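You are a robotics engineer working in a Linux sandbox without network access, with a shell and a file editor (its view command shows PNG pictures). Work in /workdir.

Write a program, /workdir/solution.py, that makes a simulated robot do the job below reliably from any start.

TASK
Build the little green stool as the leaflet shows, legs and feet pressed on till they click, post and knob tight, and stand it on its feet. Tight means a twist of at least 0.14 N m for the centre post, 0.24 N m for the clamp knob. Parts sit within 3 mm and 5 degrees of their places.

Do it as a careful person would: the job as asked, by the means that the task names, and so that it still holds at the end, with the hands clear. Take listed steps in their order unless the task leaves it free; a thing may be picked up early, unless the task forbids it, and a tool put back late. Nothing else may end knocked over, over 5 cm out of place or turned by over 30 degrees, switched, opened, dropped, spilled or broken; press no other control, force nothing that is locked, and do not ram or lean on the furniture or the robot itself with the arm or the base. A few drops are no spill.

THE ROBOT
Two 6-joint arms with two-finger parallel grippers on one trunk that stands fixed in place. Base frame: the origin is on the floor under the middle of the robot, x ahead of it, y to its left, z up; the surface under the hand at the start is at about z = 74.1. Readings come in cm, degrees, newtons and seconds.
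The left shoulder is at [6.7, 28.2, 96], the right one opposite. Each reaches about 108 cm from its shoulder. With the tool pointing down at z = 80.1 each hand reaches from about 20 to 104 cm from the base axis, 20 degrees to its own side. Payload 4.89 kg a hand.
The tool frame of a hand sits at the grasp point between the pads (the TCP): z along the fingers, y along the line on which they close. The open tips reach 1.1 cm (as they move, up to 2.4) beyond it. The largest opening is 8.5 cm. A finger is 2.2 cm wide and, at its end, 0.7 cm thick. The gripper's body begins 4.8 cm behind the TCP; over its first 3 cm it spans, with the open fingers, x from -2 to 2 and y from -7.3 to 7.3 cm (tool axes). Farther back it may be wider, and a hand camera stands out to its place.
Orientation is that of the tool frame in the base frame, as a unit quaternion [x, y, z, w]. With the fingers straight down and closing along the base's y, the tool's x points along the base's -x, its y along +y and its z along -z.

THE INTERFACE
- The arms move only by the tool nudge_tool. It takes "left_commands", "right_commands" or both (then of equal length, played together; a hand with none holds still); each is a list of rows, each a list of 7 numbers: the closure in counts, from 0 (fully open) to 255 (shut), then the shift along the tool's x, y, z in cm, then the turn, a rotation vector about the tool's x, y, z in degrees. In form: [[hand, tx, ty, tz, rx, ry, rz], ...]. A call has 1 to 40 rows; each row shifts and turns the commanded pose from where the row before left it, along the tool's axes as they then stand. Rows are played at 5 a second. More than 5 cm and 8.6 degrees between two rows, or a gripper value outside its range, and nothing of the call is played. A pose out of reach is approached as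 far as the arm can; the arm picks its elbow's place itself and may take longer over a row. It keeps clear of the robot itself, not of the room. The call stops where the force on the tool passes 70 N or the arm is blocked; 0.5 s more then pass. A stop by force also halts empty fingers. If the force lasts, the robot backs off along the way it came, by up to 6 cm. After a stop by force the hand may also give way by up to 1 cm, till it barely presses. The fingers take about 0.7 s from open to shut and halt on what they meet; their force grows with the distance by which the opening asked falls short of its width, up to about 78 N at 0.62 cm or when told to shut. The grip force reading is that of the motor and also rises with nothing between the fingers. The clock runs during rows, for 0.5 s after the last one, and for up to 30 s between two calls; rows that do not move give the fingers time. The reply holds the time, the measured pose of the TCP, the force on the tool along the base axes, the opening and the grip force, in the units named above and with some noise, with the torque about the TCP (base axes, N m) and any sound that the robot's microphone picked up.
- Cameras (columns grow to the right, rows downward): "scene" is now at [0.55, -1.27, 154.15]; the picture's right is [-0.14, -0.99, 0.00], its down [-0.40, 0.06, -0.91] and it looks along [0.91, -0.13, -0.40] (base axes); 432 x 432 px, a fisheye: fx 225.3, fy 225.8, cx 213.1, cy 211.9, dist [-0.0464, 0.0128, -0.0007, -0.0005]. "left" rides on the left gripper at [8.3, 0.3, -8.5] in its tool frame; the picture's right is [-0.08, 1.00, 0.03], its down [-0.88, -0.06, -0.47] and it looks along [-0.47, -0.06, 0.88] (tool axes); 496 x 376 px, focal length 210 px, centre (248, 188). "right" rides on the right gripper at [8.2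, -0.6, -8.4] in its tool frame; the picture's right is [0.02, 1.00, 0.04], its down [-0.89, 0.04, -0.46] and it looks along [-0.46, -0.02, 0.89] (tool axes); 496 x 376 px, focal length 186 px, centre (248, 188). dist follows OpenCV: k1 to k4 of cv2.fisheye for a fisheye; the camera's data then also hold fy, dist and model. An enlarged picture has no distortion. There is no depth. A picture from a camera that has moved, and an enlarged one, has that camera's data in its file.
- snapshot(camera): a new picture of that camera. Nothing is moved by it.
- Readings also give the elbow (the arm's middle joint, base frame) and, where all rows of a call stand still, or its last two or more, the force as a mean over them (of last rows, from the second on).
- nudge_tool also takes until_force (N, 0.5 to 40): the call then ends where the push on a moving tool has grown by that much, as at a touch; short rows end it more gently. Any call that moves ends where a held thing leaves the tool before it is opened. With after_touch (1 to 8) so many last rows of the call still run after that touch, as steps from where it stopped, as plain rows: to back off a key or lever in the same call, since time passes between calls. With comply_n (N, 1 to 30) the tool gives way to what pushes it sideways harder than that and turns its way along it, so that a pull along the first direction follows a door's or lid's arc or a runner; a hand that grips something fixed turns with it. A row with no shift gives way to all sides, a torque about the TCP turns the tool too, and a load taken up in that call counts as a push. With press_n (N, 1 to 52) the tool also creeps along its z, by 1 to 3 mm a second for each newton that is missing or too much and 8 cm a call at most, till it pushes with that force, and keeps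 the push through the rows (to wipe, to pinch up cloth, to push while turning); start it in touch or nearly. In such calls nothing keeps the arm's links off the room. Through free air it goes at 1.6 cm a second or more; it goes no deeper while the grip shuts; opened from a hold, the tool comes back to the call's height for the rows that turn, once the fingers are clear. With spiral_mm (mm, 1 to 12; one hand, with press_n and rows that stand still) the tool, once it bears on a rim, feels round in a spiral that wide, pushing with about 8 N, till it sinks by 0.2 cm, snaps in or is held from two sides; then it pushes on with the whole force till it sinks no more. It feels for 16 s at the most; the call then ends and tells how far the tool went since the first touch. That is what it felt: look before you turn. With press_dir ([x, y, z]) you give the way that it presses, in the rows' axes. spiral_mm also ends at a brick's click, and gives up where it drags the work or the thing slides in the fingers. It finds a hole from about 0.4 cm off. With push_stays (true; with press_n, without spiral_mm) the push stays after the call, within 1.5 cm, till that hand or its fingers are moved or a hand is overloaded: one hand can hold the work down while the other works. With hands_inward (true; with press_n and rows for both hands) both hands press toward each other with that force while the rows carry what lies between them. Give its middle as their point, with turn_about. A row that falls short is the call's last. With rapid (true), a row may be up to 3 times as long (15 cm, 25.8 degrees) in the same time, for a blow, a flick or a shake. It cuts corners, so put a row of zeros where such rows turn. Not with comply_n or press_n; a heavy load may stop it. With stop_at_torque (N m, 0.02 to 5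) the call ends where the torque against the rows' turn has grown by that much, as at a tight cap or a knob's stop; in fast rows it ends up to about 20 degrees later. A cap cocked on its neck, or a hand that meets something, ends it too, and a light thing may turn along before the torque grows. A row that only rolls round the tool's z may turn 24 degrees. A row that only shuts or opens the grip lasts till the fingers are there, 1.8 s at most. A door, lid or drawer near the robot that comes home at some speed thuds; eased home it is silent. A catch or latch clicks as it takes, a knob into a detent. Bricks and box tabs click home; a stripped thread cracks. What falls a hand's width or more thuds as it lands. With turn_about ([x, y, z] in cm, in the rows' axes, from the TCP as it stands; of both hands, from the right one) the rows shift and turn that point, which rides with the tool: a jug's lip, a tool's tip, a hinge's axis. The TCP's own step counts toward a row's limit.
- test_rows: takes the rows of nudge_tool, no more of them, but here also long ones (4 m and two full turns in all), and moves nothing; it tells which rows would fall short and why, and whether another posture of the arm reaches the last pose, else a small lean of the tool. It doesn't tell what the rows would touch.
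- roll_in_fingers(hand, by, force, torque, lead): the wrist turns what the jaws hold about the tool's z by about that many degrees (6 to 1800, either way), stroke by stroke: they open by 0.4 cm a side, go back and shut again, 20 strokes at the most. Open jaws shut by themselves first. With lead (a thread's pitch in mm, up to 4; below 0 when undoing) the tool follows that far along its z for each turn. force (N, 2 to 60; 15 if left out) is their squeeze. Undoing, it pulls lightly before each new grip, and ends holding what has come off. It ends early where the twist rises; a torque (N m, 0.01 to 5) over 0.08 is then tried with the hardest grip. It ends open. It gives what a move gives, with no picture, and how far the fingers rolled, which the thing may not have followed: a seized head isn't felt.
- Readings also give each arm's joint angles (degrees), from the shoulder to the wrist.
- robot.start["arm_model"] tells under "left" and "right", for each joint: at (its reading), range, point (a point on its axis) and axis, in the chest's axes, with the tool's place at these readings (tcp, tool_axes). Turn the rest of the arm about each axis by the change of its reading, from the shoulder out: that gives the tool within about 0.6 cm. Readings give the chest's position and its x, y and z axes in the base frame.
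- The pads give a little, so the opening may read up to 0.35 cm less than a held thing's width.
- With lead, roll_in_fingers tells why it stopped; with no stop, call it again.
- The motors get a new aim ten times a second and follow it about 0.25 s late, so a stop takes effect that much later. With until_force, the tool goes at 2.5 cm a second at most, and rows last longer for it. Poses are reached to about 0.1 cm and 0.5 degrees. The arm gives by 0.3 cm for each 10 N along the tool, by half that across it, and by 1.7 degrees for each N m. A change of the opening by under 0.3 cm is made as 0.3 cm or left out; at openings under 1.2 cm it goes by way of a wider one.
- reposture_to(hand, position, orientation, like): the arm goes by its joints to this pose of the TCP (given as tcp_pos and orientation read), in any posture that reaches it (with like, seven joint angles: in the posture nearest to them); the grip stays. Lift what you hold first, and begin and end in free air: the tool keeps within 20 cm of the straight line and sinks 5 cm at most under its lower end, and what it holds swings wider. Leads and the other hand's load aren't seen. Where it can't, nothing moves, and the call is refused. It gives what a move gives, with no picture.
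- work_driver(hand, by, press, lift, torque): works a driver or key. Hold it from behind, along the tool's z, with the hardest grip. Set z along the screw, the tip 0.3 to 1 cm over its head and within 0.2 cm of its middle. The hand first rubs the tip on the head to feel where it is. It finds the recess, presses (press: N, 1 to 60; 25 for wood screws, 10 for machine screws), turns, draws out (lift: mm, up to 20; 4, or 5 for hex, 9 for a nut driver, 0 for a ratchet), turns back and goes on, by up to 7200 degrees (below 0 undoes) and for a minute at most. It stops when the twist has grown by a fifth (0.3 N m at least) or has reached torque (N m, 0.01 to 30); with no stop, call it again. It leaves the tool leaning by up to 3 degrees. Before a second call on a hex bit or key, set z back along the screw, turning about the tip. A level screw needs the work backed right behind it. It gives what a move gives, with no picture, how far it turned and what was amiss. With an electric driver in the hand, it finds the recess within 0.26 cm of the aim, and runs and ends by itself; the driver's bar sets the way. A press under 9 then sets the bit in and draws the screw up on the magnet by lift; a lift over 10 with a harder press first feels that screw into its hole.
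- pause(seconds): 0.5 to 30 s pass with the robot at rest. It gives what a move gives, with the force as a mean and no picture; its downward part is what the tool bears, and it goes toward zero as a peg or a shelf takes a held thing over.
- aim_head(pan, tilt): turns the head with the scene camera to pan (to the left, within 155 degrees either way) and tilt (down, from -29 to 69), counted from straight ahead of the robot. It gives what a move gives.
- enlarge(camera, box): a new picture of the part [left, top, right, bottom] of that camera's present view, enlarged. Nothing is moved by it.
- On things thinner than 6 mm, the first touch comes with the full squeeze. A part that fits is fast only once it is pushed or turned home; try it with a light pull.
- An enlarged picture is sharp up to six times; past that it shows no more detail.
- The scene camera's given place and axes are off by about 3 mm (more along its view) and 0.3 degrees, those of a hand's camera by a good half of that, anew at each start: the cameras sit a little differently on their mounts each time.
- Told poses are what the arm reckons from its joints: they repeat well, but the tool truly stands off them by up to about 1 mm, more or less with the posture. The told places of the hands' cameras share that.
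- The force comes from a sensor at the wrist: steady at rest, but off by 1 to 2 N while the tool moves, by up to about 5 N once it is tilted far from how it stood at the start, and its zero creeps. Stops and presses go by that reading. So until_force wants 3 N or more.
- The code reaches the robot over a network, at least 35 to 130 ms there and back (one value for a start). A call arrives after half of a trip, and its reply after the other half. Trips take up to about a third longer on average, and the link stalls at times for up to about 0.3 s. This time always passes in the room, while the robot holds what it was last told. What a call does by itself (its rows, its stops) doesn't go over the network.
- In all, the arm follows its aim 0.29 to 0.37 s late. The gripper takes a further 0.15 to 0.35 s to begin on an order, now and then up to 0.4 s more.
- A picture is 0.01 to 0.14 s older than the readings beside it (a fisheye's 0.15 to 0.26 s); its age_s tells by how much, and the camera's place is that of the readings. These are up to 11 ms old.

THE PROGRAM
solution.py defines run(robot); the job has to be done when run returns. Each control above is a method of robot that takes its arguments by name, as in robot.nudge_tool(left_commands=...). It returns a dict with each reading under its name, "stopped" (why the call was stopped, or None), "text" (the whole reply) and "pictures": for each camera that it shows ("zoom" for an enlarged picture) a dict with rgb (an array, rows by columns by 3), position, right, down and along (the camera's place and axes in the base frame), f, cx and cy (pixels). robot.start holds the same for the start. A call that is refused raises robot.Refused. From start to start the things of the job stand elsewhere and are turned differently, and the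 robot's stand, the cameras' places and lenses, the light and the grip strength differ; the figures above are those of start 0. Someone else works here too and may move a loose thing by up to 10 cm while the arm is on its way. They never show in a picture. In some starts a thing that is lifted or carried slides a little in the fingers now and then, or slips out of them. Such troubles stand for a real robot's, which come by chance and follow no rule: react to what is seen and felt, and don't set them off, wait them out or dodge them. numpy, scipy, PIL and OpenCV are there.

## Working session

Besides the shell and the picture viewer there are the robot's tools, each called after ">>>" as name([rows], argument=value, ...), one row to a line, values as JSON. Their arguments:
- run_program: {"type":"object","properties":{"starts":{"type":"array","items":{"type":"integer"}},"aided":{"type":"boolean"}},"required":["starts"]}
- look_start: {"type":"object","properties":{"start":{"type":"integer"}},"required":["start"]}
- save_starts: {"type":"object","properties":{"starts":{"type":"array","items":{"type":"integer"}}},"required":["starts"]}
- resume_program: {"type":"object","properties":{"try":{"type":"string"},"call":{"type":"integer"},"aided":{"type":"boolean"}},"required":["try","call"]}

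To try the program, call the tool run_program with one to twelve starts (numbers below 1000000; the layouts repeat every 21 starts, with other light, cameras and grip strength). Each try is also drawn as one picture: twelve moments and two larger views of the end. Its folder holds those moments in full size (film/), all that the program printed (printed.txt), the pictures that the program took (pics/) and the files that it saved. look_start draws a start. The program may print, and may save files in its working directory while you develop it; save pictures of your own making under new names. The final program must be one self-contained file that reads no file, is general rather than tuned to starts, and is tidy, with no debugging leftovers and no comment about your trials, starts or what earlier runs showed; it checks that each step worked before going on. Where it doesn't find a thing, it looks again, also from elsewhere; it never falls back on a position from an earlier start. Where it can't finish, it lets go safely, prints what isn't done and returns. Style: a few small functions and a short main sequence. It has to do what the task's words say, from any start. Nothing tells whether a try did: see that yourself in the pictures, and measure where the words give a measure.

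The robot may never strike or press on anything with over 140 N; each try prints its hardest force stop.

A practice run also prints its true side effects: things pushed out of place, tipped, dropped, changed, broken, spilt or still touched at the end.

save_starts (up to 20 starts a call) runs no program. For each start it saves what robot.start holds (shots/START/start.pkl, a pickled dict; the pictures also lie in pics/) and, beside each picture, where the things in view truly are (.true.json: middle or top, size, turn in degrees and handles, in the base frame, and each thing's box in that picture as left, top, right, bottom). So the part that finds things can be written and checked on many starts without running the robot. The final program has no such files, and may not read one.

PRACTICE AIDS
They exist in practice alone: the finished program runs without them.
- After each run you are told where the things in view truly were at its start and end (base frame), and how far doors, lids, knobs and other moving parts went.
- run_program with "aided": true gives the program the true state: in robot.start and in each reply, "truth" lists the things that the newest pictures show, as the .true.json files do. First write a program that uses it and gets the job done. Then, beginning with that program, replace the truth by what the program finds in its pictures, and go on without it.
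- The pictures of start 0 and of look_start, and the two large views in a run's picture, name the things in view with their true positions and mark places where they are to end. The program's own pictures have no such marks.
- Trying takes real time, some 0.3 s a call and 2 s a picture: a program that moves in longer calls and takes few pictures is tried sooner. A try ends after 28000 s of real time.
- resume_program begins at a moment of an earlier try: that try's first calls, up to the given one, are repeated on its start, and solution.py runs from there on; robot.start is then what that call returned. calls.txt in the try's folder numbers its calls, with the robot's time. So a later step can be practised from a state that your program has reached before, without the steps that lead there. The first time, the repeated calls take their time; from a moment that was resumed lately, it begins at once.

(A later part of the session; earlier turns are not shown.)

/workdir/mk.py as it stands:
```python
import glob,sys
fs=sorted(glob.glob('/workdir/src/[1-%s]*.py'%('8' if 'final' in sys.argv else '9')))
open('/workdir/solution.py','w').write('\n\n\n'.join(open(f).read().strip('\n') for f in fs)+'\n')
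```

>>> run_program(starts=[137,138,139,140,141,142,143,144,145,146,147,148])

```text
start 137: the program ran to its end; ended at 1149 s after 675 calls; force stops 0; side effects: none; picture: runs/059_start137/film.png
truly, at the start (base frame, cm): stool seat middle [81.4, -0.5, 76.3], turned -80.0 degrees; cross brace middle [88.2, -38.2, 76.4], turned 160.0 degrees; centre post middle [69.5, 28.7, 76.6], turned 121.0 degrees; stool leg middle [69.8, 22.3, 76.8], turned -10.0 degrees; stool leg middle [70.6, 12.5, 76.0], turned -89.0 degrees; stool leg middle [101.2, 31.9, 76.0], turned -175.0 degrees; stool leg middle [104.7, 22.6, 76.0], turned -30.0 degrees; clamp knob middle [67.8, 37.4, 76.2], turned -25.0 degrees; rubber foot middle [65.7, -24.1, 76.3], turned 77.0 degrees; rubber foot middle [68.9, -42.7, 76.3], turned -175.0 degrees; rubber foot middle [68.0, -35.7, 76.3], turned -119.0 degrees; rubber foot middle [72.0, -24.9, 76.3], turned 125.0 degrees; stool brace insert middle [78.4, -30.2, 75.1], turned -78.0 degrees; stool leg insert middle [79.6, 29.2, 76.0], turned -85.0 degrees
truly, at the end (base frame, cm): stool seat middle [79.9, 1.4, 88.7], turned -9.0 degrees; cross brace middle [79.9, 1.4, 81.0], turned 171.0 degrees; stool leg middle [70.3, -3.3, 82.6], turned 106.0 degrees; stool leg middle [89.5, 6.0, 82.6], turned 11.0 degrees; stool leg middle [72.3, 8.9, 82.6], turned 130.0 degrees; rubber foot middle [89.5, 6.0, 75.6], turned -124.0 degrees; rubber foot middle [72.3, 8.9, 75.6], turned -137.0 degrees; rubber foot middle [70.3, -3.3, 75.6], turned 61.0 degrees
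Mishap: the seat is no longer where it was seen.
Mishap: there is no way to hand the leg over.
Mishap: the right hand missed the foot.
The stool is built and stands on its feet.

start 138: the program ran to its end; ended at 974 s after 581 calls; force stops 0; side effects: none; picture: runs/059_start138/film.png
truly, at the start (base frame, cm): stool seat middle [87.6, -3.9, 75.5], turned -4.0 degrees; cross brace middle [88.2, -34.6, 75.7], turned 139.0 degrees; centre post middle [87.6, 47.9, 75.0], turned 45.0 degrees; stool leg middle [74.5, 35.6, 75.9], turned 3.0 degrees; stool leg middle [75.0, 23.2, 75.9], turned 149.0 degrees; stool leg middle [102.9, 25.4, 75.4], turned 72.0 degrees; stool leg middle [101.3, 17.8, 80.6], turned -154.0 degrees; clamp knob middle [84.1, 14.1, 74.6], turned -98.0 degrees; rubber foot middle [74.6, -27.0, 75.6], turned 69.0 degrees; rubber foot middle [68.9, -42.0, 75.6], turned 82.0 degrees; rubber foot middle [64.6, -25.4, 75.6], turned 85.0 degrees; rubber foot middle [68.9, -37.4, 75.6], turned -169.0 degrees; stool brace insert middle [79.0, -31.7, 74.4], turned -84.0 degrees
truly, at the end (base frame, cm): stool seat middle [79.9, 1.4, 86.9], turned 3.0 degrees; cross brace middle [79.8, 1.4, 79.8], turned 3.0 degrees; stool leg middle [87.7, 7.5, 81.3], turned -84.0 degrees; stool leg middle [71.5, 6.8, 81.3], turned 101.0 degrees; stool leg middle [72.0, -4.7, 81.3], turned -43.0 degrees; rubber foot middle [72.0, -4.7, 74.8], turned -177.0 degrees; rubber foot middle [87.7, 7.5, 74.8], turned -164.0 degrees; rubber foot middle [71.5, 6.8, 74.8], turned -109.0 degrees
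The stool is built and stands on its feet.

start 139: the program ran to its end; ended at 1089 s after 602 calls; force stops 0; side effects: none; picture: runs/059_start139/film.png
truly, at the start (base frame, cm): stool seat middle [87.5, -1.7, 75.1], turned -80.0 degrees; cross brace middle [94.7, -43.2, 75.2], turned 121.0 degrees; centre post middle [64.2, 30.6, 75.4], turned -19.0 degrees; stool leg middle [68.7, 37.6, 75.5], turned 46.0 degrees; stool leg middle [85.9, 12.6, 74.8], turned -89.0 degrees; stool leg middle [96.6, 24.7, 74.8], turned 100.0 degrees; stool leg middle [85.9, 22.1, 81.3], turned -61.0 degrees; clamp knob middle [69.4, 21.3, 75.0], turned 135.0 degrees; rubber foot middle [69.1, -26.3, 75.2], turned 145.0 degrees; rubber foot middle [77.4, -41.8, 75.2], turned 120.0 degrees; rubber foot middle [80.1, -29.5, 75.2], turned -5.0 degrees; rubber foot middle [71.9, -36.3, 75.2], turned -171.0 degrees; stool brace insert middle [85.7, -33.8, 74.0], turned -74.0 degrees; stool leg insert middle [76.9, 26.5, 74.8], turned -87.0 degrees
truly, at the end (base frame, cm): stool seat middle [82.2, -1.3, 87.2], turned -20.0 degrees; cross brace middle [82.1, -1.3, 79.7], turned -20.0 degrees; stool leg middle [92.3, 1.4, 81.3], turned -47.0 degrees; stool leg middle [88.1, -9.9, 81.3], turned 6.0 degrees; stool leg middle [76.3, 7.3, 81.3], turned 75.0 degrees; stool leg middle [72.1, -4.0, 81.3], turned -124.0 degrees; rubber foot middle [92.3, 1.4, 74.4], turned -149.0 degrees; rubber foot middle [76.3, 7.3, 74.4], turned -60.0 degrees; rubber foot middle [72.1, -4.0, 74.4], turned -125.0 degrees; rubber foot middle [88.1, -9.9, 74.4], turned 166.0 degrees
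The stool is built and stands on its feet.

start 140: the program ran to its end; ended at 1040 s after 585 calls; force stops 0; side effects: none; picture: runs/059_start140/film.png
truly, at the start (base frame, cm): stool seat middle [87.5, 9.3, 76.2], turned -126.0 degrees; cross brace middle [86.7, -23.4, 76.2], turned 94.0 degrees; centre post middle [64.1, 44.4, 76.4], turned 180.0 degrees; stool leg middle [74.6, 28.0, 76.2], turned -154.0 degrees; stool leg middle [83.0, 51.4, 82.1], turned -48.0 degrees; stool leg middle [101.2, 38.3, 75.9], turned 135.0 degrees; stool leg middle [91.7, 54.2, 75.9], turned 117.0 degrees; clamp knob middle [74.5, -8.7, 76.1], turned 56.0 degrees; rubber foot middle [74.3, -28.5, 76.3], turned 5.0 degrees; rubber foot middle [73.8, -20.7, 76.3], turned -113.0 degrees; rubber foot middle [72.9, -14.4, 76.3], turned -162.0 degrees; rubber foot middle [67.3, 30.3, 76.2], turned 93.0 degrees; stool leg insert middle [77.7, 40.5, 75.9], turned -81.0 degrees; stool brace insert middle [83.4, -19.1, 75.1], turned -94.0 degrees
truly, at the end (base frame, cm): stool seat middle [82.3, 13.5, 87.7], turned -159.0 degrees; cross brace middle [82.2, 13.5, 80.6], turned 21.0 degrees; stool leg middle [72.6, 16.0, 82.1], turned 145.0 degrees; stool leg middle [87.9, 21.8, 82.1], turned 55.0 degrees; stool leg middle [76.7, 5.2, 82.1], turned 106.0 degrees; rubber foot middle [72.6, 16.0, 75.5], turned -179.0 degrees; rubber foot middle [76.7, 5.2, 75.5], turned -142.0 degrees; rubber foot middle [87.9, 21.8, 75.5], turned -87.0 degrees; desk fan vanes middle [45.3, -75.3, 121.9], turned to 0.0 degrees (shut 0.0, open 180.0); desk fan speed dial middle [45.0, -72.5, 100.1], turned to 0.0 degrees (shut 0.0, open 120.0)
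truly, parts that move: desk fan vanes turns from 0 (shut) to 180 (open) degrees: 0 at the start, 0 to 0 on the way, 0 at the end; desk fan speed dial turns from 0 (shut) to 120 (open) degrees: 0 at the start, 0 to 0 on the way, 0 at the end
Mishap: the seat slipped out of the right hand.
The stool is built and stands on its feet.

start 141: the program ran to its end; ended at 1045 s after 601 calls; force stops 0; side effects: none; picture: runs/059_start141/film.png
truly, at the start (base frame, cm): stool seat middle [85.7, -16.5, 75.5], turned -166.0 degrees; cross brace middle [89.7, -40.0, 75.6], turned -122.0 degrees; centre post middle [81.2, -6.8, 75.0], turned -84.0 degrees; stool leg middle [70.0, 19.5, 76.0], turned -74.0 degrees; stool leg middle [92.4, 35.0, 75.3], turned 78.0 degrees; stool leg middle [98.0, 7.0, 75.3], turned -119.0 degrees; stool leg middle [99.7, 16.5, 80.9], turned 103.0 degrees; clamp knob middle [74.0, -53.3, 75.4], turned -149.0 degrees; rubber foot middle [73.9, 12.3, 75.6], turned -16.0 degrees; rubber foot middle [72.2, -57.7, 75.6], turned -106.0 degrees; rubber foot middle [71.8, -42.2, 75.6], turned -103.0 degrees; rubber foot middle [67.9, -43.8, 75.6], turned 0.0 degrees; stool brace insert middle [81.1, -46.5, 74.4], turned -86.0 degrees; stool leg insert middle [80.5, 13.1, 75.3], turned -85.0 degrees
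truly, at the end (base frame, cm): stool seat middle [81.2, -14.6, 87.4], turned 162.0 degrees; cross brace middle [81.2, -14.7, 80.0], turned 162.0 degrees; stool leg middle [87.3, -22.8, 81.5], turned 150.0 degrees; stool leg middle [90.9, -11.6, 81.5], turned 38.0 degrees; stool leg middle [75.0, -6.5, 81.5], turned 57.0 degrees; stool leg middle [71.4, -17.7, 81.5], turned 148.0 degrees; rubber foot middle [71.4, -17.7, 74.8], turned -107.0 degrees; rubber foot middle [90.9, -11.6, 74.8], turned 118.0 degrees; rubber foot middle [75.0, -6.5, 74.8], turned -105.0 degrees; rubber foot middle [87.3, -22.8, 74.8], turned -108.0 degrees
Mishap: the left hand missed the leg.
The stool is built and stands on its feet.

start 142: the program ran to its end; ended at 1093 s after 621 calls; force stops 0; side effects: none; picture: runs/059_start142/film.png
truly, at the start (base frame, cm): stool seat middle [83.5, -4.9, 75.1], turned 86.0 degrees; cross brace middle [84.2, -43.9, 75.2], turned 172.0 degrees; centre post middle [77.6, 20.0, 75.3], turned 48.0 degrees; stool leg middle [74.4, 22.7, 75.6], turned 54.0 degrees; stool leg middle [76.3, 31.0, 75.6], turned 24.0 degrees; stool leg middle [100.4, 34.9, 74.8], turned -4.0 degrees; stool leg middle [101.3, 24.0, 74.8], turned -96.0 degrees; clamp knob middle [68.2, 23.8, 74.2], turned -22.0 degrees; rubber foot middle [67.3, -29.2, 75.2], turned 12.0 degrees; rubber foot middle [67.7, -47.1, 75.2], turned 93.0 degrees; rubber foot middle [69.4, -36.0, 75.2], turned 65.0 degrees; rubber foot middle [66.7, -39.7, 75.2], turned -133.0 degrees; stool brace insert middle [77.2, -38.8, 74.0], turned -96.0 degrees; stool leg insert middle [83.0, 22.5, 74.8], turned -95.0 degrees
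truly, at the end (base frame, cm): stool seat middle [81.1, -8.8, 86.8], turned 150.0 degrees; cross brace middle [81.1, -8.8, 79.5], turned -30.0 degrees; stool leg middle [85.4, -17.9, 81.0], turned -116.0 degrees; stool leg middle [71.0, -9.8, 81.0], turned 49.0 degrees; stool leg middle [91.1, -7.8, 81.0], turned -105.0 degrees; stool leg middle [76.8, 0.3, 81.0], turned 77.0 degrees; rubber foot middle [71.0, -9.8, 74.4], turned 139.0 degrees; rubber foot middle [85.4, -17.9, 74.4], turned -123.0 degrees; rubber foot middle [76.8, 0.3, 74.4], turned 86.0 degrees; rubber foot middle [91.1, -7.8, 74.4], turned 19.0 degrees
Mishap: the seat is no longer where it was seen.
The stool is built and stands on its feet.

start 143: the program ran to its end; ended at 1001 s after 551 calls; force stops 0; side effects: none; picture: runs/059_start143/film.png
truly, at the start (base frame, cm): stool seat middle [81.4, -22.6, 76.6], turned 6.0 degrees; cross brace middle [88.7, -65.0, 76.7], turned -155.0 degrees; centre post middle [72.4, 18.6, 76.9], turned 103.0 degrees; stool leg middle [80.4, 13.5, 77.1], turned -9.0 degrees; stool leg middle [75.3, -4.2, 76.9], turned -57.0 degrees; stool leg middle [100.6, 15.0, 76.3], turned -124.0 degrees; stool leg middle [103.0, 5.0, 76.3], turned 21.0 degrees; clamp knob middle [76.1, 7.1, 76.5], turned -60.0 degrees; rubber foot middle [69.3, -42.6, 75.9], turned -106.0 degrees; rubber foot middle [67.8, -59.2, 76.7], turned -88.0 degrees; rubber foot middle [77.0, -49.0, 76.7], turned 171.0 degrees; rubber foot middle [74.0, -53.5, 76.7], turned 127.0 degrees; stool brace insert middle [81.3, -56.8, 75.4], turned -117.0 degrees; stool leg insert middle [83.5, 6.1, 76.3], turned -101.0 degrees
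truly, at the end (base frame, cm): stool seat middle [76.4, -23.0, 76.6], turned 23.0 degrees; cross brace middle [88.7, -65.0, 76.7], turned -155.0 degrees; centre post middle [76.4, -23.0, 81.3], turned 86.0 degrees; stool leg middle [86.6, -25.2, 82.6], turned 146.0 degrees; stool leg middle [66.2, -20.7, 82.6], turned 145.0 degrees; stool leg middle [70.8, -31.8, 82.6], turned -21.0 degrees; stool leg middle [120.8, 18.4, 76.3], turned 36.0 degrees; clamp knob middle [76.1, 7.1, 76.5], turned -60.0 degrees; rubber foot middle [69.3, -42.6, 75.9], turned -106.0 degrees; rubber foot middle [67.8, -59.2, 76.7], turned -88.0 degrees; rubber foot middle [77.0, -49.0, 76.7], turned 171.0 degrees; rubber foot middle [74.0, -53.5, 76.7], turned 127.0 degrees
Mishap: the leg slipped out of the left hand.
Mishap: the leg is no longer where it was seen.
Mishap: the leg is no longer where it was seen.
Mishap: the leg is no longer where it was seen.
Mishap: the leg is no longer where it was seen.
Mishap: the leg is no longer where it was seen.
Mishap: the leg is no longer where it was seen.
Mishap: the leg is no longer where it was seen.
Mishap: the leg is no longer where it was seen.
Not done: fit a leg, fit a brace, fit a knob, tighten the knob, fit a foot, fit a foot, fit a foot, fit a foot, stand the stool on its feet.

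start 144: the program ran to its end; ended at 1147 s after 652 calls; force stops 0; side effects: none; picture: runs/059_start144/film.png
truly, at the start (base frame, cm): stool seat middle [88.4, -10.0, 76.6], turned -180.0 degrees; cross brace middle [88.2, -39.7, 76.3], turned -166.0 degrees; centre post middle [79.7, 33.6, 76.0], turned 156.0 degrees; stool leg middle [93.4, 40.1, 76.3], turned -94.0 degrees; stool leg middle [74.0, 23.9, 77.1], turned 144.0 degrees; stool leg middle [102.6, 30.9, 76.3], turned -100.0 degrees; stool leg middle [105.4, 16.7, 76.3], turned 55.0 degrees; clamp knob middle [73.0, 14.3, 76.4], turned -94.0 degrees; rubber foot middle [68.0, -26.8, 76.6], turned -160.0 degrees; rubber foot middle [66.7, -47.8, 76.6], turned 147.0 degrees; rubber foot middle [70.6, -33.9, 76.6], turned 94.0 degrees; rubber foot middle [65.5, -38.9, 76.6], turned 149.0 degrees; stool brace insert middle [77.7, -38.4, 75.4], turned -95.0 degrees
truly, at the end (base frame, cm): stool seat middle [85.5, -8.2, 88.8], turned -33.0 degrees; cross brace middle [85.5, -8.1, 81.2], turned -33.0 degrees; stool leg middle [89.5, -18.0, 82.8], turned -75.0 degrees; stool leg middle [96.1, -7.7, 82.8], turned -119.0 degrees; stool leg middle [81.5, 1.6, 82.8], turned 74.0 degrees; stool leg middle [75.0, -8.6, 82.8], turned 37.0 degrees; rubber foot middle [75.0, -8.6, 75.8], turned 29.0 degrees; rubber foot middle [96.1, -7.7, 75.8], turned 176.0 degrees; rubber foot middle [81.5, 1.6, 75.8], turned -46.0 degrees; rubber foot middle [89.5, -18.0, 75.8], turned 113.0 degrees
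Mishap: the right hand missed the foot.
The stool is built and stands on its feet.

start 145: the program ran to its end; ended at 2296 s after 1348 calls; force stops 0; side effects: none; picture: runs/059_start145/film.png
truly, at the start (base frame, cm): stool seat middle [87.8, -5.3, 75.9], turned -109.0 degrees; cross brace middle [87.0, -34.5, 75.8], turned -20.0 degrees; centre post middle [75.4, 22.9, 76.1], turned -52.0 degrees; stool leg middle [85.9, 30.2, 82.2], turned 153.0 degrees; stool leg middle [84.0, 35.8, 76.4], turned -177.0 degrees; stool leg middle [105.8, 25.2, 75.6], turned -106.0 degrees; stool leg middle [102.7, 32.6, 81.4], turned -146.0 degrees; clamp knob middle [89.1, 14.6, 75.7], turned 178.0 degrees; rubber foot middle [73.3, -24.9, 75.9], turned 84.0 degrees; rubber foot middle [67.1, -41.1, 75.9], turned 74.0 degrees; rubber foot middle [72.0, -30.1, 75.9], turned 117.0 degrees; rubber foot middle [70.2, -34.9, 75.9], turned 66.0 degrees; stool brace insert middle [80.5, -36.2, 74.7], turned -104.0 degrees; stool leg insert middle [85.5, 25.3, 75.6], turned -89.0 degrees
truly, at the end (base frame, cm): stool seat middle [79.8, -6.6, 75.9], turned -113.0 degrees; cross brace middle [79.8, -6.6, 83.5], turned 67.0 degrees; centre post middle [79.8, -6.6, 80.6], turned 127.0 degrees; stool leg middle [77.6, 3.7, 81.9], turned -110.0 degrees; stool leg middle [82.1, -17.0, 81.9], turned -19.0 degrees; stool leg middle [70.8, -12.3, 81.9], turned 60.0 degrees; stool leg middle [88.8, -1.0, 81.9], turned -123.0 degrees; clamp knob middle [85.1, 43.0, 74.9], turned -45.0 degrees; rubber foot middle [73.3, -24.9, 75.9], turned 84.0 degrees; rubber foot middle [67.1, -41.1, 75.9], turned 74.0 degrees; rubber foot middle [72.0, -30.1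, 75.9], turned 117.0 degrees; rubber foot middle [70.2, -34.9, 75.9], turned 66.0 degrees
Mishap: the seat is no longer where it was seen.
Mishap: no good hold on the knob was found.
Mishap: the left hand missed the knob.
Mishap: no good hold on the knob was found.
Mishap: no good hold on the knob was found.
Mishap: no good hold on the knob was found.
Mishap: no good hold on the knob was found.
Mishap: no good hold on the knob was found.
Mishap: no good hold on the knob was found.
Mishap: no good hold on the knob was found.
Not done: fit a knob, tighten the knob, fit a foot, fit a foot, fit a foot, fit a foot, stand the stool on its feet.

start 146: the program ran to its end; ended at 1066 s after 596 calls; force stops 0; side effects: none; picture: runs/059_start146/film.png
truly, at the start (base frame, cm): stool seat middle [84.0, 0.8, 75.6], turned 13.0 degrees; cross brace middle [92.2, -37.6, 75.4], turned -98.0 degrees; centre post middle [65.1, 30.3, 75.9], turned 57.0 degrees; stool leg middle [66.4, 24.6, 81.7], turned -148.0 degrees; stool leg middle [63.5, 36.3, 75.3], turned -156.0 degrees; stool leg middle [92.6, 35.2, 75.3], turned -92.0 degrees; stool leg middle [92.2, 22.2, 75.3], turned -123.0 degrees; clamp knob middle [67.0, -26.4, 75.5], turned -11.0 degrees; rubber foot middle [62.1, 16.4, 75.6], turned -161.0 degrees; rubber foot middle [66.9, -42.1, 75.6], turned 173.0 degrees; rubber foot middle [73.4, -45.8, 75.6], turned -26.0 degrees; rubber foot middle [71.2, -37.8, 75.6], turned 102.0 degrees; stool leg insert middle [73.2, 25.7, 75.3], turned -74.0 degrees; stool brace insert middle [79.0, -36.0, 74.4], turned -79.0 degrees
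truly, at the end (base frame, cm): stool seat middle [76.0, -3.2, 87.6], turned -2.0 degrees; cross brace middle [76.0, -3.2, 80.1], turned 178.0 degrees; stool leg middle [67.2, -8.9, 81.7], turned -4.0 degrees; stool leg middle [67.7, 3.1, 81.7], turned 128.0 degrees; stool leg middle [84.7, 2.5, 81.7], turned -48.0 degrees; rubber foot middle [67.2, -8.9, 74.8], turned 9.0 degrees; rubber foot middle [67.7, 3.1, 74.8], turned -146.0 degrees; rubber foot middle [84.7, 2.5, 74.8], turned -159.0 degrees
The stool is built and stands on its feet.

start 147: the program ran to its end; ended at 1049 s after 587 calls; force stops 0; side effects: none; picture: runs/059_start147/film.png
truly, at the start (base frame, cm): stool seat middle [76.5, -11.5, 75.9], turned -103.0 degrees; cross brace middle [76.2, -54.3, 75.8], turned -158.0 degrees; centre post middle [67.9, 19.6, 76.1], turned 19.0 degrees; stool leg middle [74.9, 31.5, 75.9], turned -14.0 degrees; stool leg middle [75.8, 13.9, 82.1], turned -60.0 degrees; stool leg middle [87.5, 30.8, 75.6], turned 179.0 degrees; stool leg middle [93.7, 18.9, 75.6], turned 81.0 degrees; clamp knob middle [63.4, 10.4, 75.8], turned -104.0 degrees; rubber foot middle [66.3, -30.0, 76.0], turned -119.0 degrees; rubber foot middle [61.8, -45.0, 76.0], turned 179.0 degrees; rubber foot middle [69.6, -35.2, 76.0], turned -117.0 degrees; rubber foot middle [74.2, -35.9, 76.0], turned 69.0 degrees; stool leg insert middle [76.1, 18.7, 75.6], turned -99.0 degrees; stool brace insert middle [76.8, -40.9, 74.8], turned -106.0 degrees
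truly, at the end (base frame, cm): stool seat middle [78.1, -9.6, 87.9], turned -29.0 degrees; cross brace middle [78.1, -9.6, 80.5], turned -29.0 degrees; stool leg middle [82.7, -18.9, 82.0], turned -94.0 degrees; stool leg middle [67.8, -10.8, 82.0], turned -149.0 degrees; stool leg middle [88.4, -8.4, 82.0], turned -102.0 degrees; stool leg middle [73.5, -0.3, 82.0], turned 51.0 degrees; rubber foot middle [88.4, -8.4, 75.2], turned 106.0 degrees; rubber foot middle [82.7, -18.9, 75.2], turned 167.0 degrees; rubber foot middle [67.8, -10.8, 75.2], turned -92.0 degrees; rubber foot middle [73.5, -0.3, 75.2], turned 82.0 degrees
The stool is built and stands on its feet.

start 148: the program ran to its end; ended at 1088 s after 668 calls; force stops 0; side effects: none; picture: runs/059_start148/film.png
truly, at the start (base frame, cm): stool seat middle [82.2, -6.9, 76.0], turned -79.0 degrees; cross brace middle [92.9, -42.0, 75.9], turned 1.0 degrees; centre post middle [81.4, 5.9, 75.5], turned 101.0 degrees; stool leg middle [71.1, 25.8, 76.5], turned -47.0 degrees; stool leg middle [71.1, 18.6, 76.5], turned -34.0 degrees; stool leg middle [91.0, 39.1, 75.7], turned 57.0 degrees; stool leg middle [99.0, 30.7, 75.7], turned -103.0 degrees; clamp knob middle [73.6, -46.5, 75.9], turned -45.0 degrees; rubber foot middle [75.5, 15.7, 76.1], turned 19.0 degrees; rubber foot middle [70.0, -35.3, 76.0], turned 121.0 degrees; rubber foot middle [95.7, -25.0, 75.3], turned -21.0 degrees; rubber foot middle [65.4, -46.3, 75.9], turned 44.0 degrees; stool leg insert middle [81.0, 21.1, 75.7], turned -77.0 degrees; stool brace insert middle [79.6, -37.1, 74.8], turned -86.0 degrees
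truly, at the end (base frame, cm): stool seat middle [82.0, -7.7, 87.9], turned -162.0 degrees; cross brace middle [82.0, -7.6, 80.2], turned 18.0 degrees; stool leg middle [88.2, 0.5, 82.1], turned -69.0 degrees; stool leg middle [72.2, -4.6, 82.1], turned 96.0 degrees; stool leg middle [75.8, -15.9, 82.1], turned 27.0 degrees; rubber foot middle [72.2, -4.6, 75.3], turned 94.0 degrees; rubber foot middle [75.8, -15.9, 75.3], turned -142.0 degrees; rubber foot middle [88.2, 0.5, 75.3], turned -40.0 degrees
Mishap: the seat is no longer where it was seen.
The stool is built and stands on its feet.
```

```bash
cd /workdir && ls && cat b.sh r.sh c.sh && wc -l src/* && ls runs | tail -15
```

```text
b.sh
c.sh
chk.py
dev.py
ds.py
ed.py
exp
lost.py
mk.py
mont.py
ortho0.py
pics
r.sh
runs
shots
show.sh
solution.py
src
st.py
st2.py
st3.py
st4.py
st5.py
st6.py
st7.py
start0
summ.py
summ.txt
t1.py
t10.py
t11.py
t12.py
t13.py
t14.py
t15.py
t16.py
t17.py
t18.py
t19.py
t2.py
t20.py
t21.py
t22.py
t23.py
t24.py
t25.py
t26.py
t27.py
t28.py
t29.py
t3.py
t30.py
t31.py
t32.py
t4.py
t5.py
t6.py
t7.py
t8.py
t9.py
vt.py
x_chain.py
x_drop.py
x_flip.py
x_one.py
x_stock.py
x_teeter.py
x_tight.py
x_two.py
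x_watch.py
python /workdir/mk.py $1
# usage: sh r.sh runs/NNN_startS call [extra.py]
cd /workdir; sh b.sh; echo "_RESUME='$(base64 -w0 $1/state$(printf %04d $2).pkl)'" >> solution.py; [ -n "$3" ] && cat $3 >> solution.py; true
sed -e "s/'turn_about': \[[^]]*\],\? \?//" -e 's/  */ /g' -e 's/(right hand)//;s/(left hand)//' -e 's/the force on the tool changed by as much as was asked/touch/' -e 's/the torque grew by the amount asked/torque/' -e "s/'//g" | grep -v 'enlarge\|snapshot' | cut -c1-${1:-200}
   73 src/10_geometry.py
  192 src/20_arms.py
   93 src/30_shapes.py
  224 src/40_vision.py
  268 src/50_survey.py
   55 src/55_stray.py
  314 src/60_planning.py
  195 src/70_bench.py
  414 src/80_steps.py
  109 src/90_debug.py
 1937 total
058_start134
058_start135
058_start136
059_start137
059_start138
059_start139
059_start140
059_start141
059_start142
059_start143
059_start144
059_start145
059_start146
059_start147
059_start148
```

```bash
cd /workdir && cat src/60_planning.py
```

```text
# ---------------------------------------------------------------- planning

TIPS = 2.26
# For a grip from above: the heights of the fingertips and of the grip's middle on the part.
GRIP = dict(seat=(2.45, 3.2), brace=(0.2, 0.8), post=(4.2, 5.8), leg=(9.8, 12.0), knob=(0.3, 1.25), foot=(0.35, 1.3))
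WIDTH = dict(seat=4.05, brace=3.9, post=2.55, leg=3.0, knob=3.35, foot=3.35)
SLACK = 1.8
SLANT = dict(seat=0, brace=25, post=10, leg=25, knob=10, foot=27)


def cheapest(options, surcharge, wanted):
    """Of options (cost, ...), the one whose cost and surcharge add up to the least."""
    best, least = None, np.inf
    for cost, *option in sorted(options, key=lambda option: option[0]):
        if cost >= least:
            break
        cost += surcharge(*option)
        if cost < least:
            best, least = option, cost
    if best is None:
        raise Failed(f'there is no way to {wanted}')
    return best


class Obstacles(Hulls):
    """Things to keep clear of."""

    def __init__(self, parts):
        super().__init__(body for part in parts for body in part.solids())

    def cost(self, balls):
        margin = (self.clearance(balls[:, :3]) - balls[:, 3]).min()
        return 5 * max(1 - margin, 0) ** 2 if margin > -0.8 else np.inf

    def arm_cost(self, arm, poses, width):
        """What it costs an arm to pass through these poses: nothing where it has room."""
        if not all(arm.reaches(T, 0.3) for T in poses):
            return np.inf
        rolls = np.array([arm.posture(T)[0][3] for T in poses])
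        if np.any(np.abs(np.diff(rolls)) > 120):
            return np.inf
        return np.abs(rolls).max() / 600 + self.cost(np.vstack([arm.balls(T, width) for T in poses]))


def ring_grasps(brace):
    """Ways to take the brace across one of its upper rings, however it is tilted."""
    found = []
    for socket, skew, way in itertools.product(SOCKETS, (0, 35, -35), (Y, -Y)):
        ring, across = brace.point([*socket, 0.7]), brace.pose[:3, :3] @ turn(Z, heading(socket) + skew) @ way
        down = np.cross(across, np.cross(across, Z))
        if ring[2] > brace.middle[2] - 1.5:
            found.append((1 + abs(skew) / 30 + angle(down, -Z) / 20, pose(ring, frame(down, np.cross(across, down))),
                          np.clip(ring[2] - brace.middle[2], 0.5, 1.3)))
    return found


def straight_grasps(part):
    """Ways to take a part from straight above: cost, the grip's middle, how far the tips may go past it."""
    kind = part.kind
    if not part.upright and kind != 'brace':
        down = np.cross(part.axis, np.cross(part.axis, Z))
        shares = (0.3, 0.17, 0.4, 0.5, 0.7, 0.87) if kind in RODS else (0.5,)
        return [(3 * abs(share - 0.3) + 0.2 * (way > 0),
                 pose(part.point(share * LENGTH[kind] * Z), frame(down, way * part.axis)), WIDTH[kind] / 2 - 0.25)
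                for share in shares for way in (-1, 1)]
    part, (tips, middle) = part if part.axis[2] > 0 else part.reversed(), GRIP[kind]
    spots = [(0, (0, 0), yaw) for yaw in range(0, 360, 180 if kind == 'brace' else 20) if part.upright]
    if kind == 'seat':
        spots = [(1, at[:2], yaw) for at in part.vacant('leg') for yaw in heading(at) + np.arange(-45, 315, 45)]
    found = [(cost, pose(part.point([*spot, middle]), part.pose[:3, :3] @ turn(Z, yaw) @ DOWN), middle - tips)
             for cost, spot, yaw in spots]
    stack = [fitting for fitting in part.fittings() if fitting.kind in ('post', 'brace', 'knob')]
    found += straight_grasps(stack[-1]) if stack and stack[-1].kind != 'brace' else []
    return found + (ring_grasps(part) if kind == 'brace' else [])


def straddles(kind, lying):
    """Ways to set the open fingers about a part: cost, skew, shift to one side, opening."""
    ways = [(0, 0), (0, 0.55), (0, -0.55)]
    if lying and kind in RODS:
        ways += [(0, 1.2), (0, -1.2), (22, 0), (-22, 0), (42, 0), (-42, 0), (52, 0), (-52, 0)]
    found = [(abs(skew) / 7 + 2.5 * aside ** 2, skew, aside, min(WIDTH[kind] + SLACK + abs(skew) / 13, OPEN))
             for skew, aside in ways]
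    if kind in CAPS + RODS:  # For tight spots: barely open, and also end to end.
        found += [(3 + abs(skew) / 20, skew, 0, (WIDTH if skew < 45 else LENGTH)[kind] + 0.7)
                  for skew in ((0, 20, -20, 75, 90, 105) if lying and kind in CAPS else (0,))]
    return found


def grasps(part):
    """Ways to close on a part, straight or slanted: cost, the tool's pose, the opening."""
    found, straight, lying = [], straight_grasps(part), part.kind != 'brace' and not part.upright
    pitches = (0, 9, -9, 20, -20, 32, -32, 44, -44) + (55, -55) * (lying and part.kind in RODS)
    leans = (0, 8, -8, 16, -16) if lying else (0,)
    for pitch, lean, (toll, skew, aside, width) in itertools.product(pitches, leans, straddles(part.kind, lying)):
        R = turn(Z, skew) @ turn(Y, pitch) @ turn(X, lean)
        dip = np.abs(R[2, :2]) @ (1.1, width / 2 + 0.7)
        found += [(cost + toll + abs(pitch) / 15 + abs(lean) / 8,
                   middle @ pose(axes=R) @ pose([0, aside, (depth - dip) / R[2, 2] - TIPS]), width)
                  for cost, middle, depth in straight if depth - dip > (0.33 if lying else 0.15)]
    return found


def gripped(part, T, askew=0.0):
    """The part in the tool's frame, once the pads have brought it to their middle and left it at most so askew."""
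    held = part.carried(inverse(T))
    if part.kind in ('seat', 'brace'):
        return held if held.axis[2] < 0 else held.reversed()
    if abs(held.axis[1]) > 0.8:
        return held.at(pose(held.middle * (1, 0, 1), frame(held.axis * Y, X)) @ pose(-Z * LENGTH[part.kind] / 2))
    along = (1.5 * Z - held.pose[:3, 3]) @ held.axis
    axis = unit(np.clip(held.axis, (-1, -askew, -1), (1, askew, 1)))
    return held.at(pose((held.pose[:3, 3] + along * held.axis) * (1, 0, 1) - along * axis, frame(axis, Y)))


def fitting_poses(held, place):
    """Poses of the tool that bring what it holds to a place on the seat."""
    return [place @ pose(axes=turn(Z, yaw)) @ inverse(held.pose)
            for yaw in range(0, 360, 180 if held.kind == 'brace' else 15)]


def can_fit(arm, held, places):
    spare = 1 + 0.85 * angle(held.axis, -Z) * (held.kind in ('post', 'knob'))
    centred = held.kind != 'brace' or np.hypot(*held.middle[:2]) < 2
    sunk = held.kind == 'knob' and held.pose[2, 3] < TIPS - 0.35
    return centred and not sunk and angle(held.axis, -Z) < SLANT[held.kind] and any(
        arm.reaches(moved(T, 5 * Z), spare) for place in places for T in fitting_poses(held, place))


def second_grasps(held):
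    """Poses, in this tool's frame, in which the other hand can take a post or leg over.

    It takes one held crosswise by its upper end, and one held by its lower end crosswise.
    """
    slant, width, options = angle(held.axis, -Z), WIDTH[held.kind], []
    if 57 < slant < 125 and held.kind in RODS:
        tips, middle = GRIP[held.kind]
        options = [backed(pose(held.point(middle * Z), frame(-held.axis, Y) @ turn(Y, pitch)), end - middle + TIPS)
                   for pitch in (0, 18, -18) for end in np.linspace(tips, LENGTH[held.kind], 6)[:3]]
    elif slant > 150 and held.kind in RODS:
        across = frame(np.cross(held.axis, Y), held.axis)
        options = [backed(pose(held.point(share * LENGTH[held.kind] * Z), across), 1.2) for share in (0.5, 0.65)]
    own = hand_balls(np.eye(4), 2.0)

    def room(other):
        return (np.linalg.norm(own[:, None, :3] - other[:, :3], axis=2) - own[:, 3:] - other[:, 3]).min()

    return [T for T in options if room(hand_balls(T, width + SLACK)) > 0.25]


def choose_grasp(arms, parts, things, places):
    """One of the parts, and an arm, a pose and an opening to take it with, so that it is soon ready to be fitted."""
    obstacles = {part: Obstacles([thing for thing in things if thing is not part] + part.fittings()) for part in parts}

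    def surcharge(part, arm, T, width):
        cost = obstacles[part].arm_cost(arm, [moved(T, 0.9 * Z), backed(T, 4), backed(T, 7.5)], width)
        if cost == np.inf or not places:
            return cost
        closing = np.arange(min(WIDTH[part.kind], width - 0.7), width, 0.5)
        cost = max(cost, obstacles[part].cost(np.vstack([hand_balls(moved(T, 0.9 * Z), w) for w in closing])))
        held = gripped(part, T)
        if can_fit(arm, held, places):
            return cost
        swung = held.carried(moved(T, Z)).point(np.outer((0, 0.5, 1), Z) * LENGTH[part.kind])
        cost += min(obstacles[part].cost(np.insert(swung, 3, 0.5, axis=1)), 25)
        seconds = second_grasps(held)
        if any(can_fit(arm.other, gripped(held, second), places) for second in seconds):
            return cost + 0.7 + 3 / len(seconds)
        return cost + 6 + angle(held.axis, -Z) / 6 * (part.kind not in RODS)

    present = {arm: arm.pose for arm in arms}
    options = [(cost + np.hypot(*(T[:2, 3] - arm.base[:2])) / 50 + min(np.abs(T - present[arm])[:3, :3].max(), 0.3),
                part, arm, T, width) for part in parts for cost, T, width in grasps(part) for arm in arms]
    return cheapest(options, surcharge, f'take a {parts[0].kind}')


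class Landing(Obstacles):
    """The bare part of the table, as a place to set things down on."""

    SPOTS = GRID[::3, ::3]

    def __init__(self, parts):
        super().__init__(parts)
        table = next(part for part in parts if part.kind == 'table')
        top = np.pad(footprint(table.bodies())[1:-1, 1:-1], 1)
        bare = top * (1 - footprint([body for part in parts if part is not table for body in part.solids()]))
        self.free, self.inland = (CELL * ndimage.distance_transform_edt(area)[::3, ::3] for area in (bare, top))
        self.height = table.middle[2]

    def distance(self, point):
        return np.linalg.norm(self.SPOTS - point[:2], axis=2)

    def put(self, part, spot):
        rise = self.height - np.vstack(part.solids())[:, 2].min()
        return part.carried(pose([*(spot - part.centre[:2]), rise]))

    def places(self, part, toll):
        """Good spots for the part as it is turned, each with its cost; toll is a map of further costs."""
        shape = footprint(part.solids(), part.centre[:2] - 18, (109, 109))
        room = cv2.erode(self.free, np.uint8(shape[::3, ::3]))
        cost = toll + 6 * ramp(room, 6, 0) ** 2 + 0.1 * np.maximum(22 - self.inland, 0) + 1e3 * (room < 1.2)
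        chosen = (cost == ndimage.minimum_filter(cost, 3)) | ~(np.indices(cost.shape) % 4).any(0)
        return [(cost[i, j], self.SPOTS[i, j]) for i, j in np.argwhere((cost < 1e3) & chosen)]


def regrasps(part):
    """Poses to take a part up again in, where few will do: the brace by its middle, a lying cap by its closed end."""
    ways = []
    if part.kind == 'brace':
        ways = [part.pose[:3, :3] @ turn(Z, yaw) @ DOWN @ turn(Y, pitch) for yaw in (0, 180) for pitch in (0, 20, -20)]
    elif part.kind in CAPS and not part.upright:
        ways = [frame(-1.15 * part.axis - Z, x) for x in (Z, -Z)]
    return [backed(pose(part.middle, axes), 1.3) for axes in ways]


def choose_spot(arm, held, start, others):
    """The pose of the tool that sets its load down, as near to upright as can be and in good reach."""
    landing, options, (left, right) = Landing(others), [], arm.rig.arms
    crosswise = 52 < angle(held.axis, -Z) < (149 if held.kind in RODS else 142)
    lying = held.kind != 'brace' and (crosswise or abs(held.axis[1]) > 0.1)
    up = unit(held.axis * held.axis[2] - Z) if lying else -held.axis * np.sign(held.axis[2])
    width = WIDTH[held.kind] + SLACK

    def hindrance(T, back=5):
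        sprawl = ramp(abs(arm.posture(T)[1][0, 1]), 58, 90)  # The room beside the table is not known.
        return 10 * sprawl + landing.arm_cost(arm, [moved(T, Z), moved(T, 5 * Z), backed(T, back)], width)

    def surcharge(T):
        return hindrance(T) + min((hindrance(again, 11) for again in regrasps(held.carried(T))), default=0)

    for askew, yaw in itertools.product((0, 0.5, 1.2) if up[2] > -0.9 else (0,), range(0, 360, 10)):
        axes = turn(Z, yaw) @ frame(up - askew * Z, X).T
        part = landing.put(held.carried(pose(axes=axes)), (0, 0))
        shoulders = [(0.4, arm.base)] if held.kind != 'seat' else [(0.25, left.base)] + [
            (0.4, right.base - socket) for socket in SOCKETS @ part.pose[:3, :2].T]
        toll = sum(weight * np.maximum(landing.distance(shoulder) - 84, 0) for weight, shoulder in shoulders)
        toll += landing.distance(held.carried(start).centre) / 50 + angle(axes[:, 0], start[:3, 0]) / 150
        options += [(cost + 12 * askew, moved(part.pose @ inverse(held.pose), [*spot, 0]))
                    for cost, spot in landing.places(part, toll)]
    return cheapest(options, surcharge, f'set the {held.kind} down')[0]


def choose_meeting(giver, second, seat, others):
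    """The giver's pose for a hand-over beside the seat, with both hands leaning inward alike."""
    landing, leaflet = Landing(others), Obstacles([part for part in others if part.kind == 'leaflet'])
    own = frame(Z + second[:3, 2], Z - second[:3, 2])
    middle = pose(axes=frame(-Z, -giver.side * Y) @ own.T) @ pose(-second[:3, 3] / 2)
    away = landing.distance(seat.middle)
    cost = (3 * ramp(away, 23, 12) + 3 * ramp(landing.inland, 22, 6) + 0.5 * ramp(landing.free, 5, 0)
            + (away + landing.distance(giver.pose[:3, 3]) + np.abs(landing.SPOTS[..., 1])) / 80)
    options = [(cost[i, j], moved(middle, [*landing.SPOTS[i, j], landing.height])) for i, j in np.argwhere(cost < 5)]

    def surcharge(T):
        return sum(leaflet.arm_cost(arm, [moved(grasp, 9 * Z), backed(moved(grasp, 26 * Z), 9)], 5)
                   for arm, grasp in ((giver, T), (giver.other, giver.other.unwound(T @ second))))

    return cheapest(options[::5], surcharge, 'bring the hands together')[0]


def rolling(stool, side):
    """The stool in six stages as it rolls onto its feet, about the two that are not on this side."""
    pivot, axis = stool.point(15.45 * Z - side * (10.05, 7.55, 0)), np.cross(Z, stool.axis)
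    return [stool.carried(pose(pivot, turn(axis, a)) @ pose(-pivot)) for a in np.linspace(0, angle(stool.axis, -Z), 6)]


def guiding(rolled, grip):
    """The tool's poses along a roll. From the fourth stage on the stool tips by itself, and the hand turns no more."""
    poses = [stage.pose @ grip for stage in rolled]
    return poses[:4] + [pose(T[:3, 3], poses[3][:3, :3]) for T in poses[4:]]


def stool_grips(stool, side):
    """Poses on the stool in which a hand takes it from this side: by a leg while it is upside down, else by the rim."""
    if stool.upright:
        return [backed(pose(np.array([*socket, 5.9]) * stool.scale, frame(-side - 0.577 * Z, Z)), 1.1)
                for socket in SOCKETS if socket @ side[:2] > 0]
    rim = (side * (11.4, 8.9, 0) + 1.1 * Z) * stool.scale
    return [pose(rim, turn(Z, slant) @ frame(-side, way * np.cross(side, Z)))
            for slant in (0, 25, -25) for way in (1, -1)]


def choose_quarter_turn(arms, stool, others):
    """How to lay the stool on its side, or to get it from there onto its feet.

    Returns an arm, its grip, and the stages through which it carries the stool and then rolls it.
    """
    landing, options, up, shares = Landing(others), [], stool.pose[2, :3], np.linspace(0, 1, 13)
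    sides, tilt = ((Y, -Y), 0.096) if stool.upright else ([np.round(up)], 0.47)

    def course(turning, rolled, shift, lift):
        return ([stage.carried(pose(share * shift + lift * Z)) for share, stage in zip(shares, turning)],
                [stage.carried(pose(shift)) for stage in rolled])

    def surcharge(arm, grip, *plan):
        carried, rolled = course(*plan)
        poses = [stage.pose @ grip for stage in [stool, *carried]] + guiding(rolled, grip)
        cost = landing.arm_cost(arm, [backed(poses[-1], 5), *poses[::-1], backed(poses[0], 5)], 5)
        return cost if cost == np.inf else cost + landing.cost(
            np.insert(np.vstack([body[::5] for stage in carried for body in stage.solids()]), 3, 0.8, axis=1))

    for side, yaw in itertools.product(sides, range(-150, 151, 30)):
        axis, size = np.cross(side - tilt * Z, up), angle(side - tilt * Z, up)
        axes = [turn(Z, share * yaw) @ stool.pose[:3, :3] @ turn(axis, share * size) for share in shares]
        turning = [landing.put(stool.at(pose(axes=R)), stool.centre[:2]) for R in axes]
        rolled = turning[-1:] if stool.upright else rolling(turning[-1], side)
        holds = list(itertools.product(arms, stool_grips(stool, side), (2, 5)))
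        remote = np.minimum(*(landing.distance(arm.base + 7 * rolled[-1].axis) for arm in arms))
        toll = landing.distance(stool.centre) / 15 + 3 * ramp(remote, 80, 95) * stool.upright
        options += [(cost + abs(yaw) / 100 + lift / 2 + angle(grip[:3, 2], -side) / 50, arm, grip, turning, rolled,
                     np.append(spot - rolled[-1].centre[:2], 0), lift)
                    for cost, spot in landing.places(rolled[-1], toll) if cost < 10 for arm, grip, lift in holds]
    arm, grip, *plan = cheapest(options, surcharge, 'turn the stool over')
    return arm, grip, *course(*plan)
```

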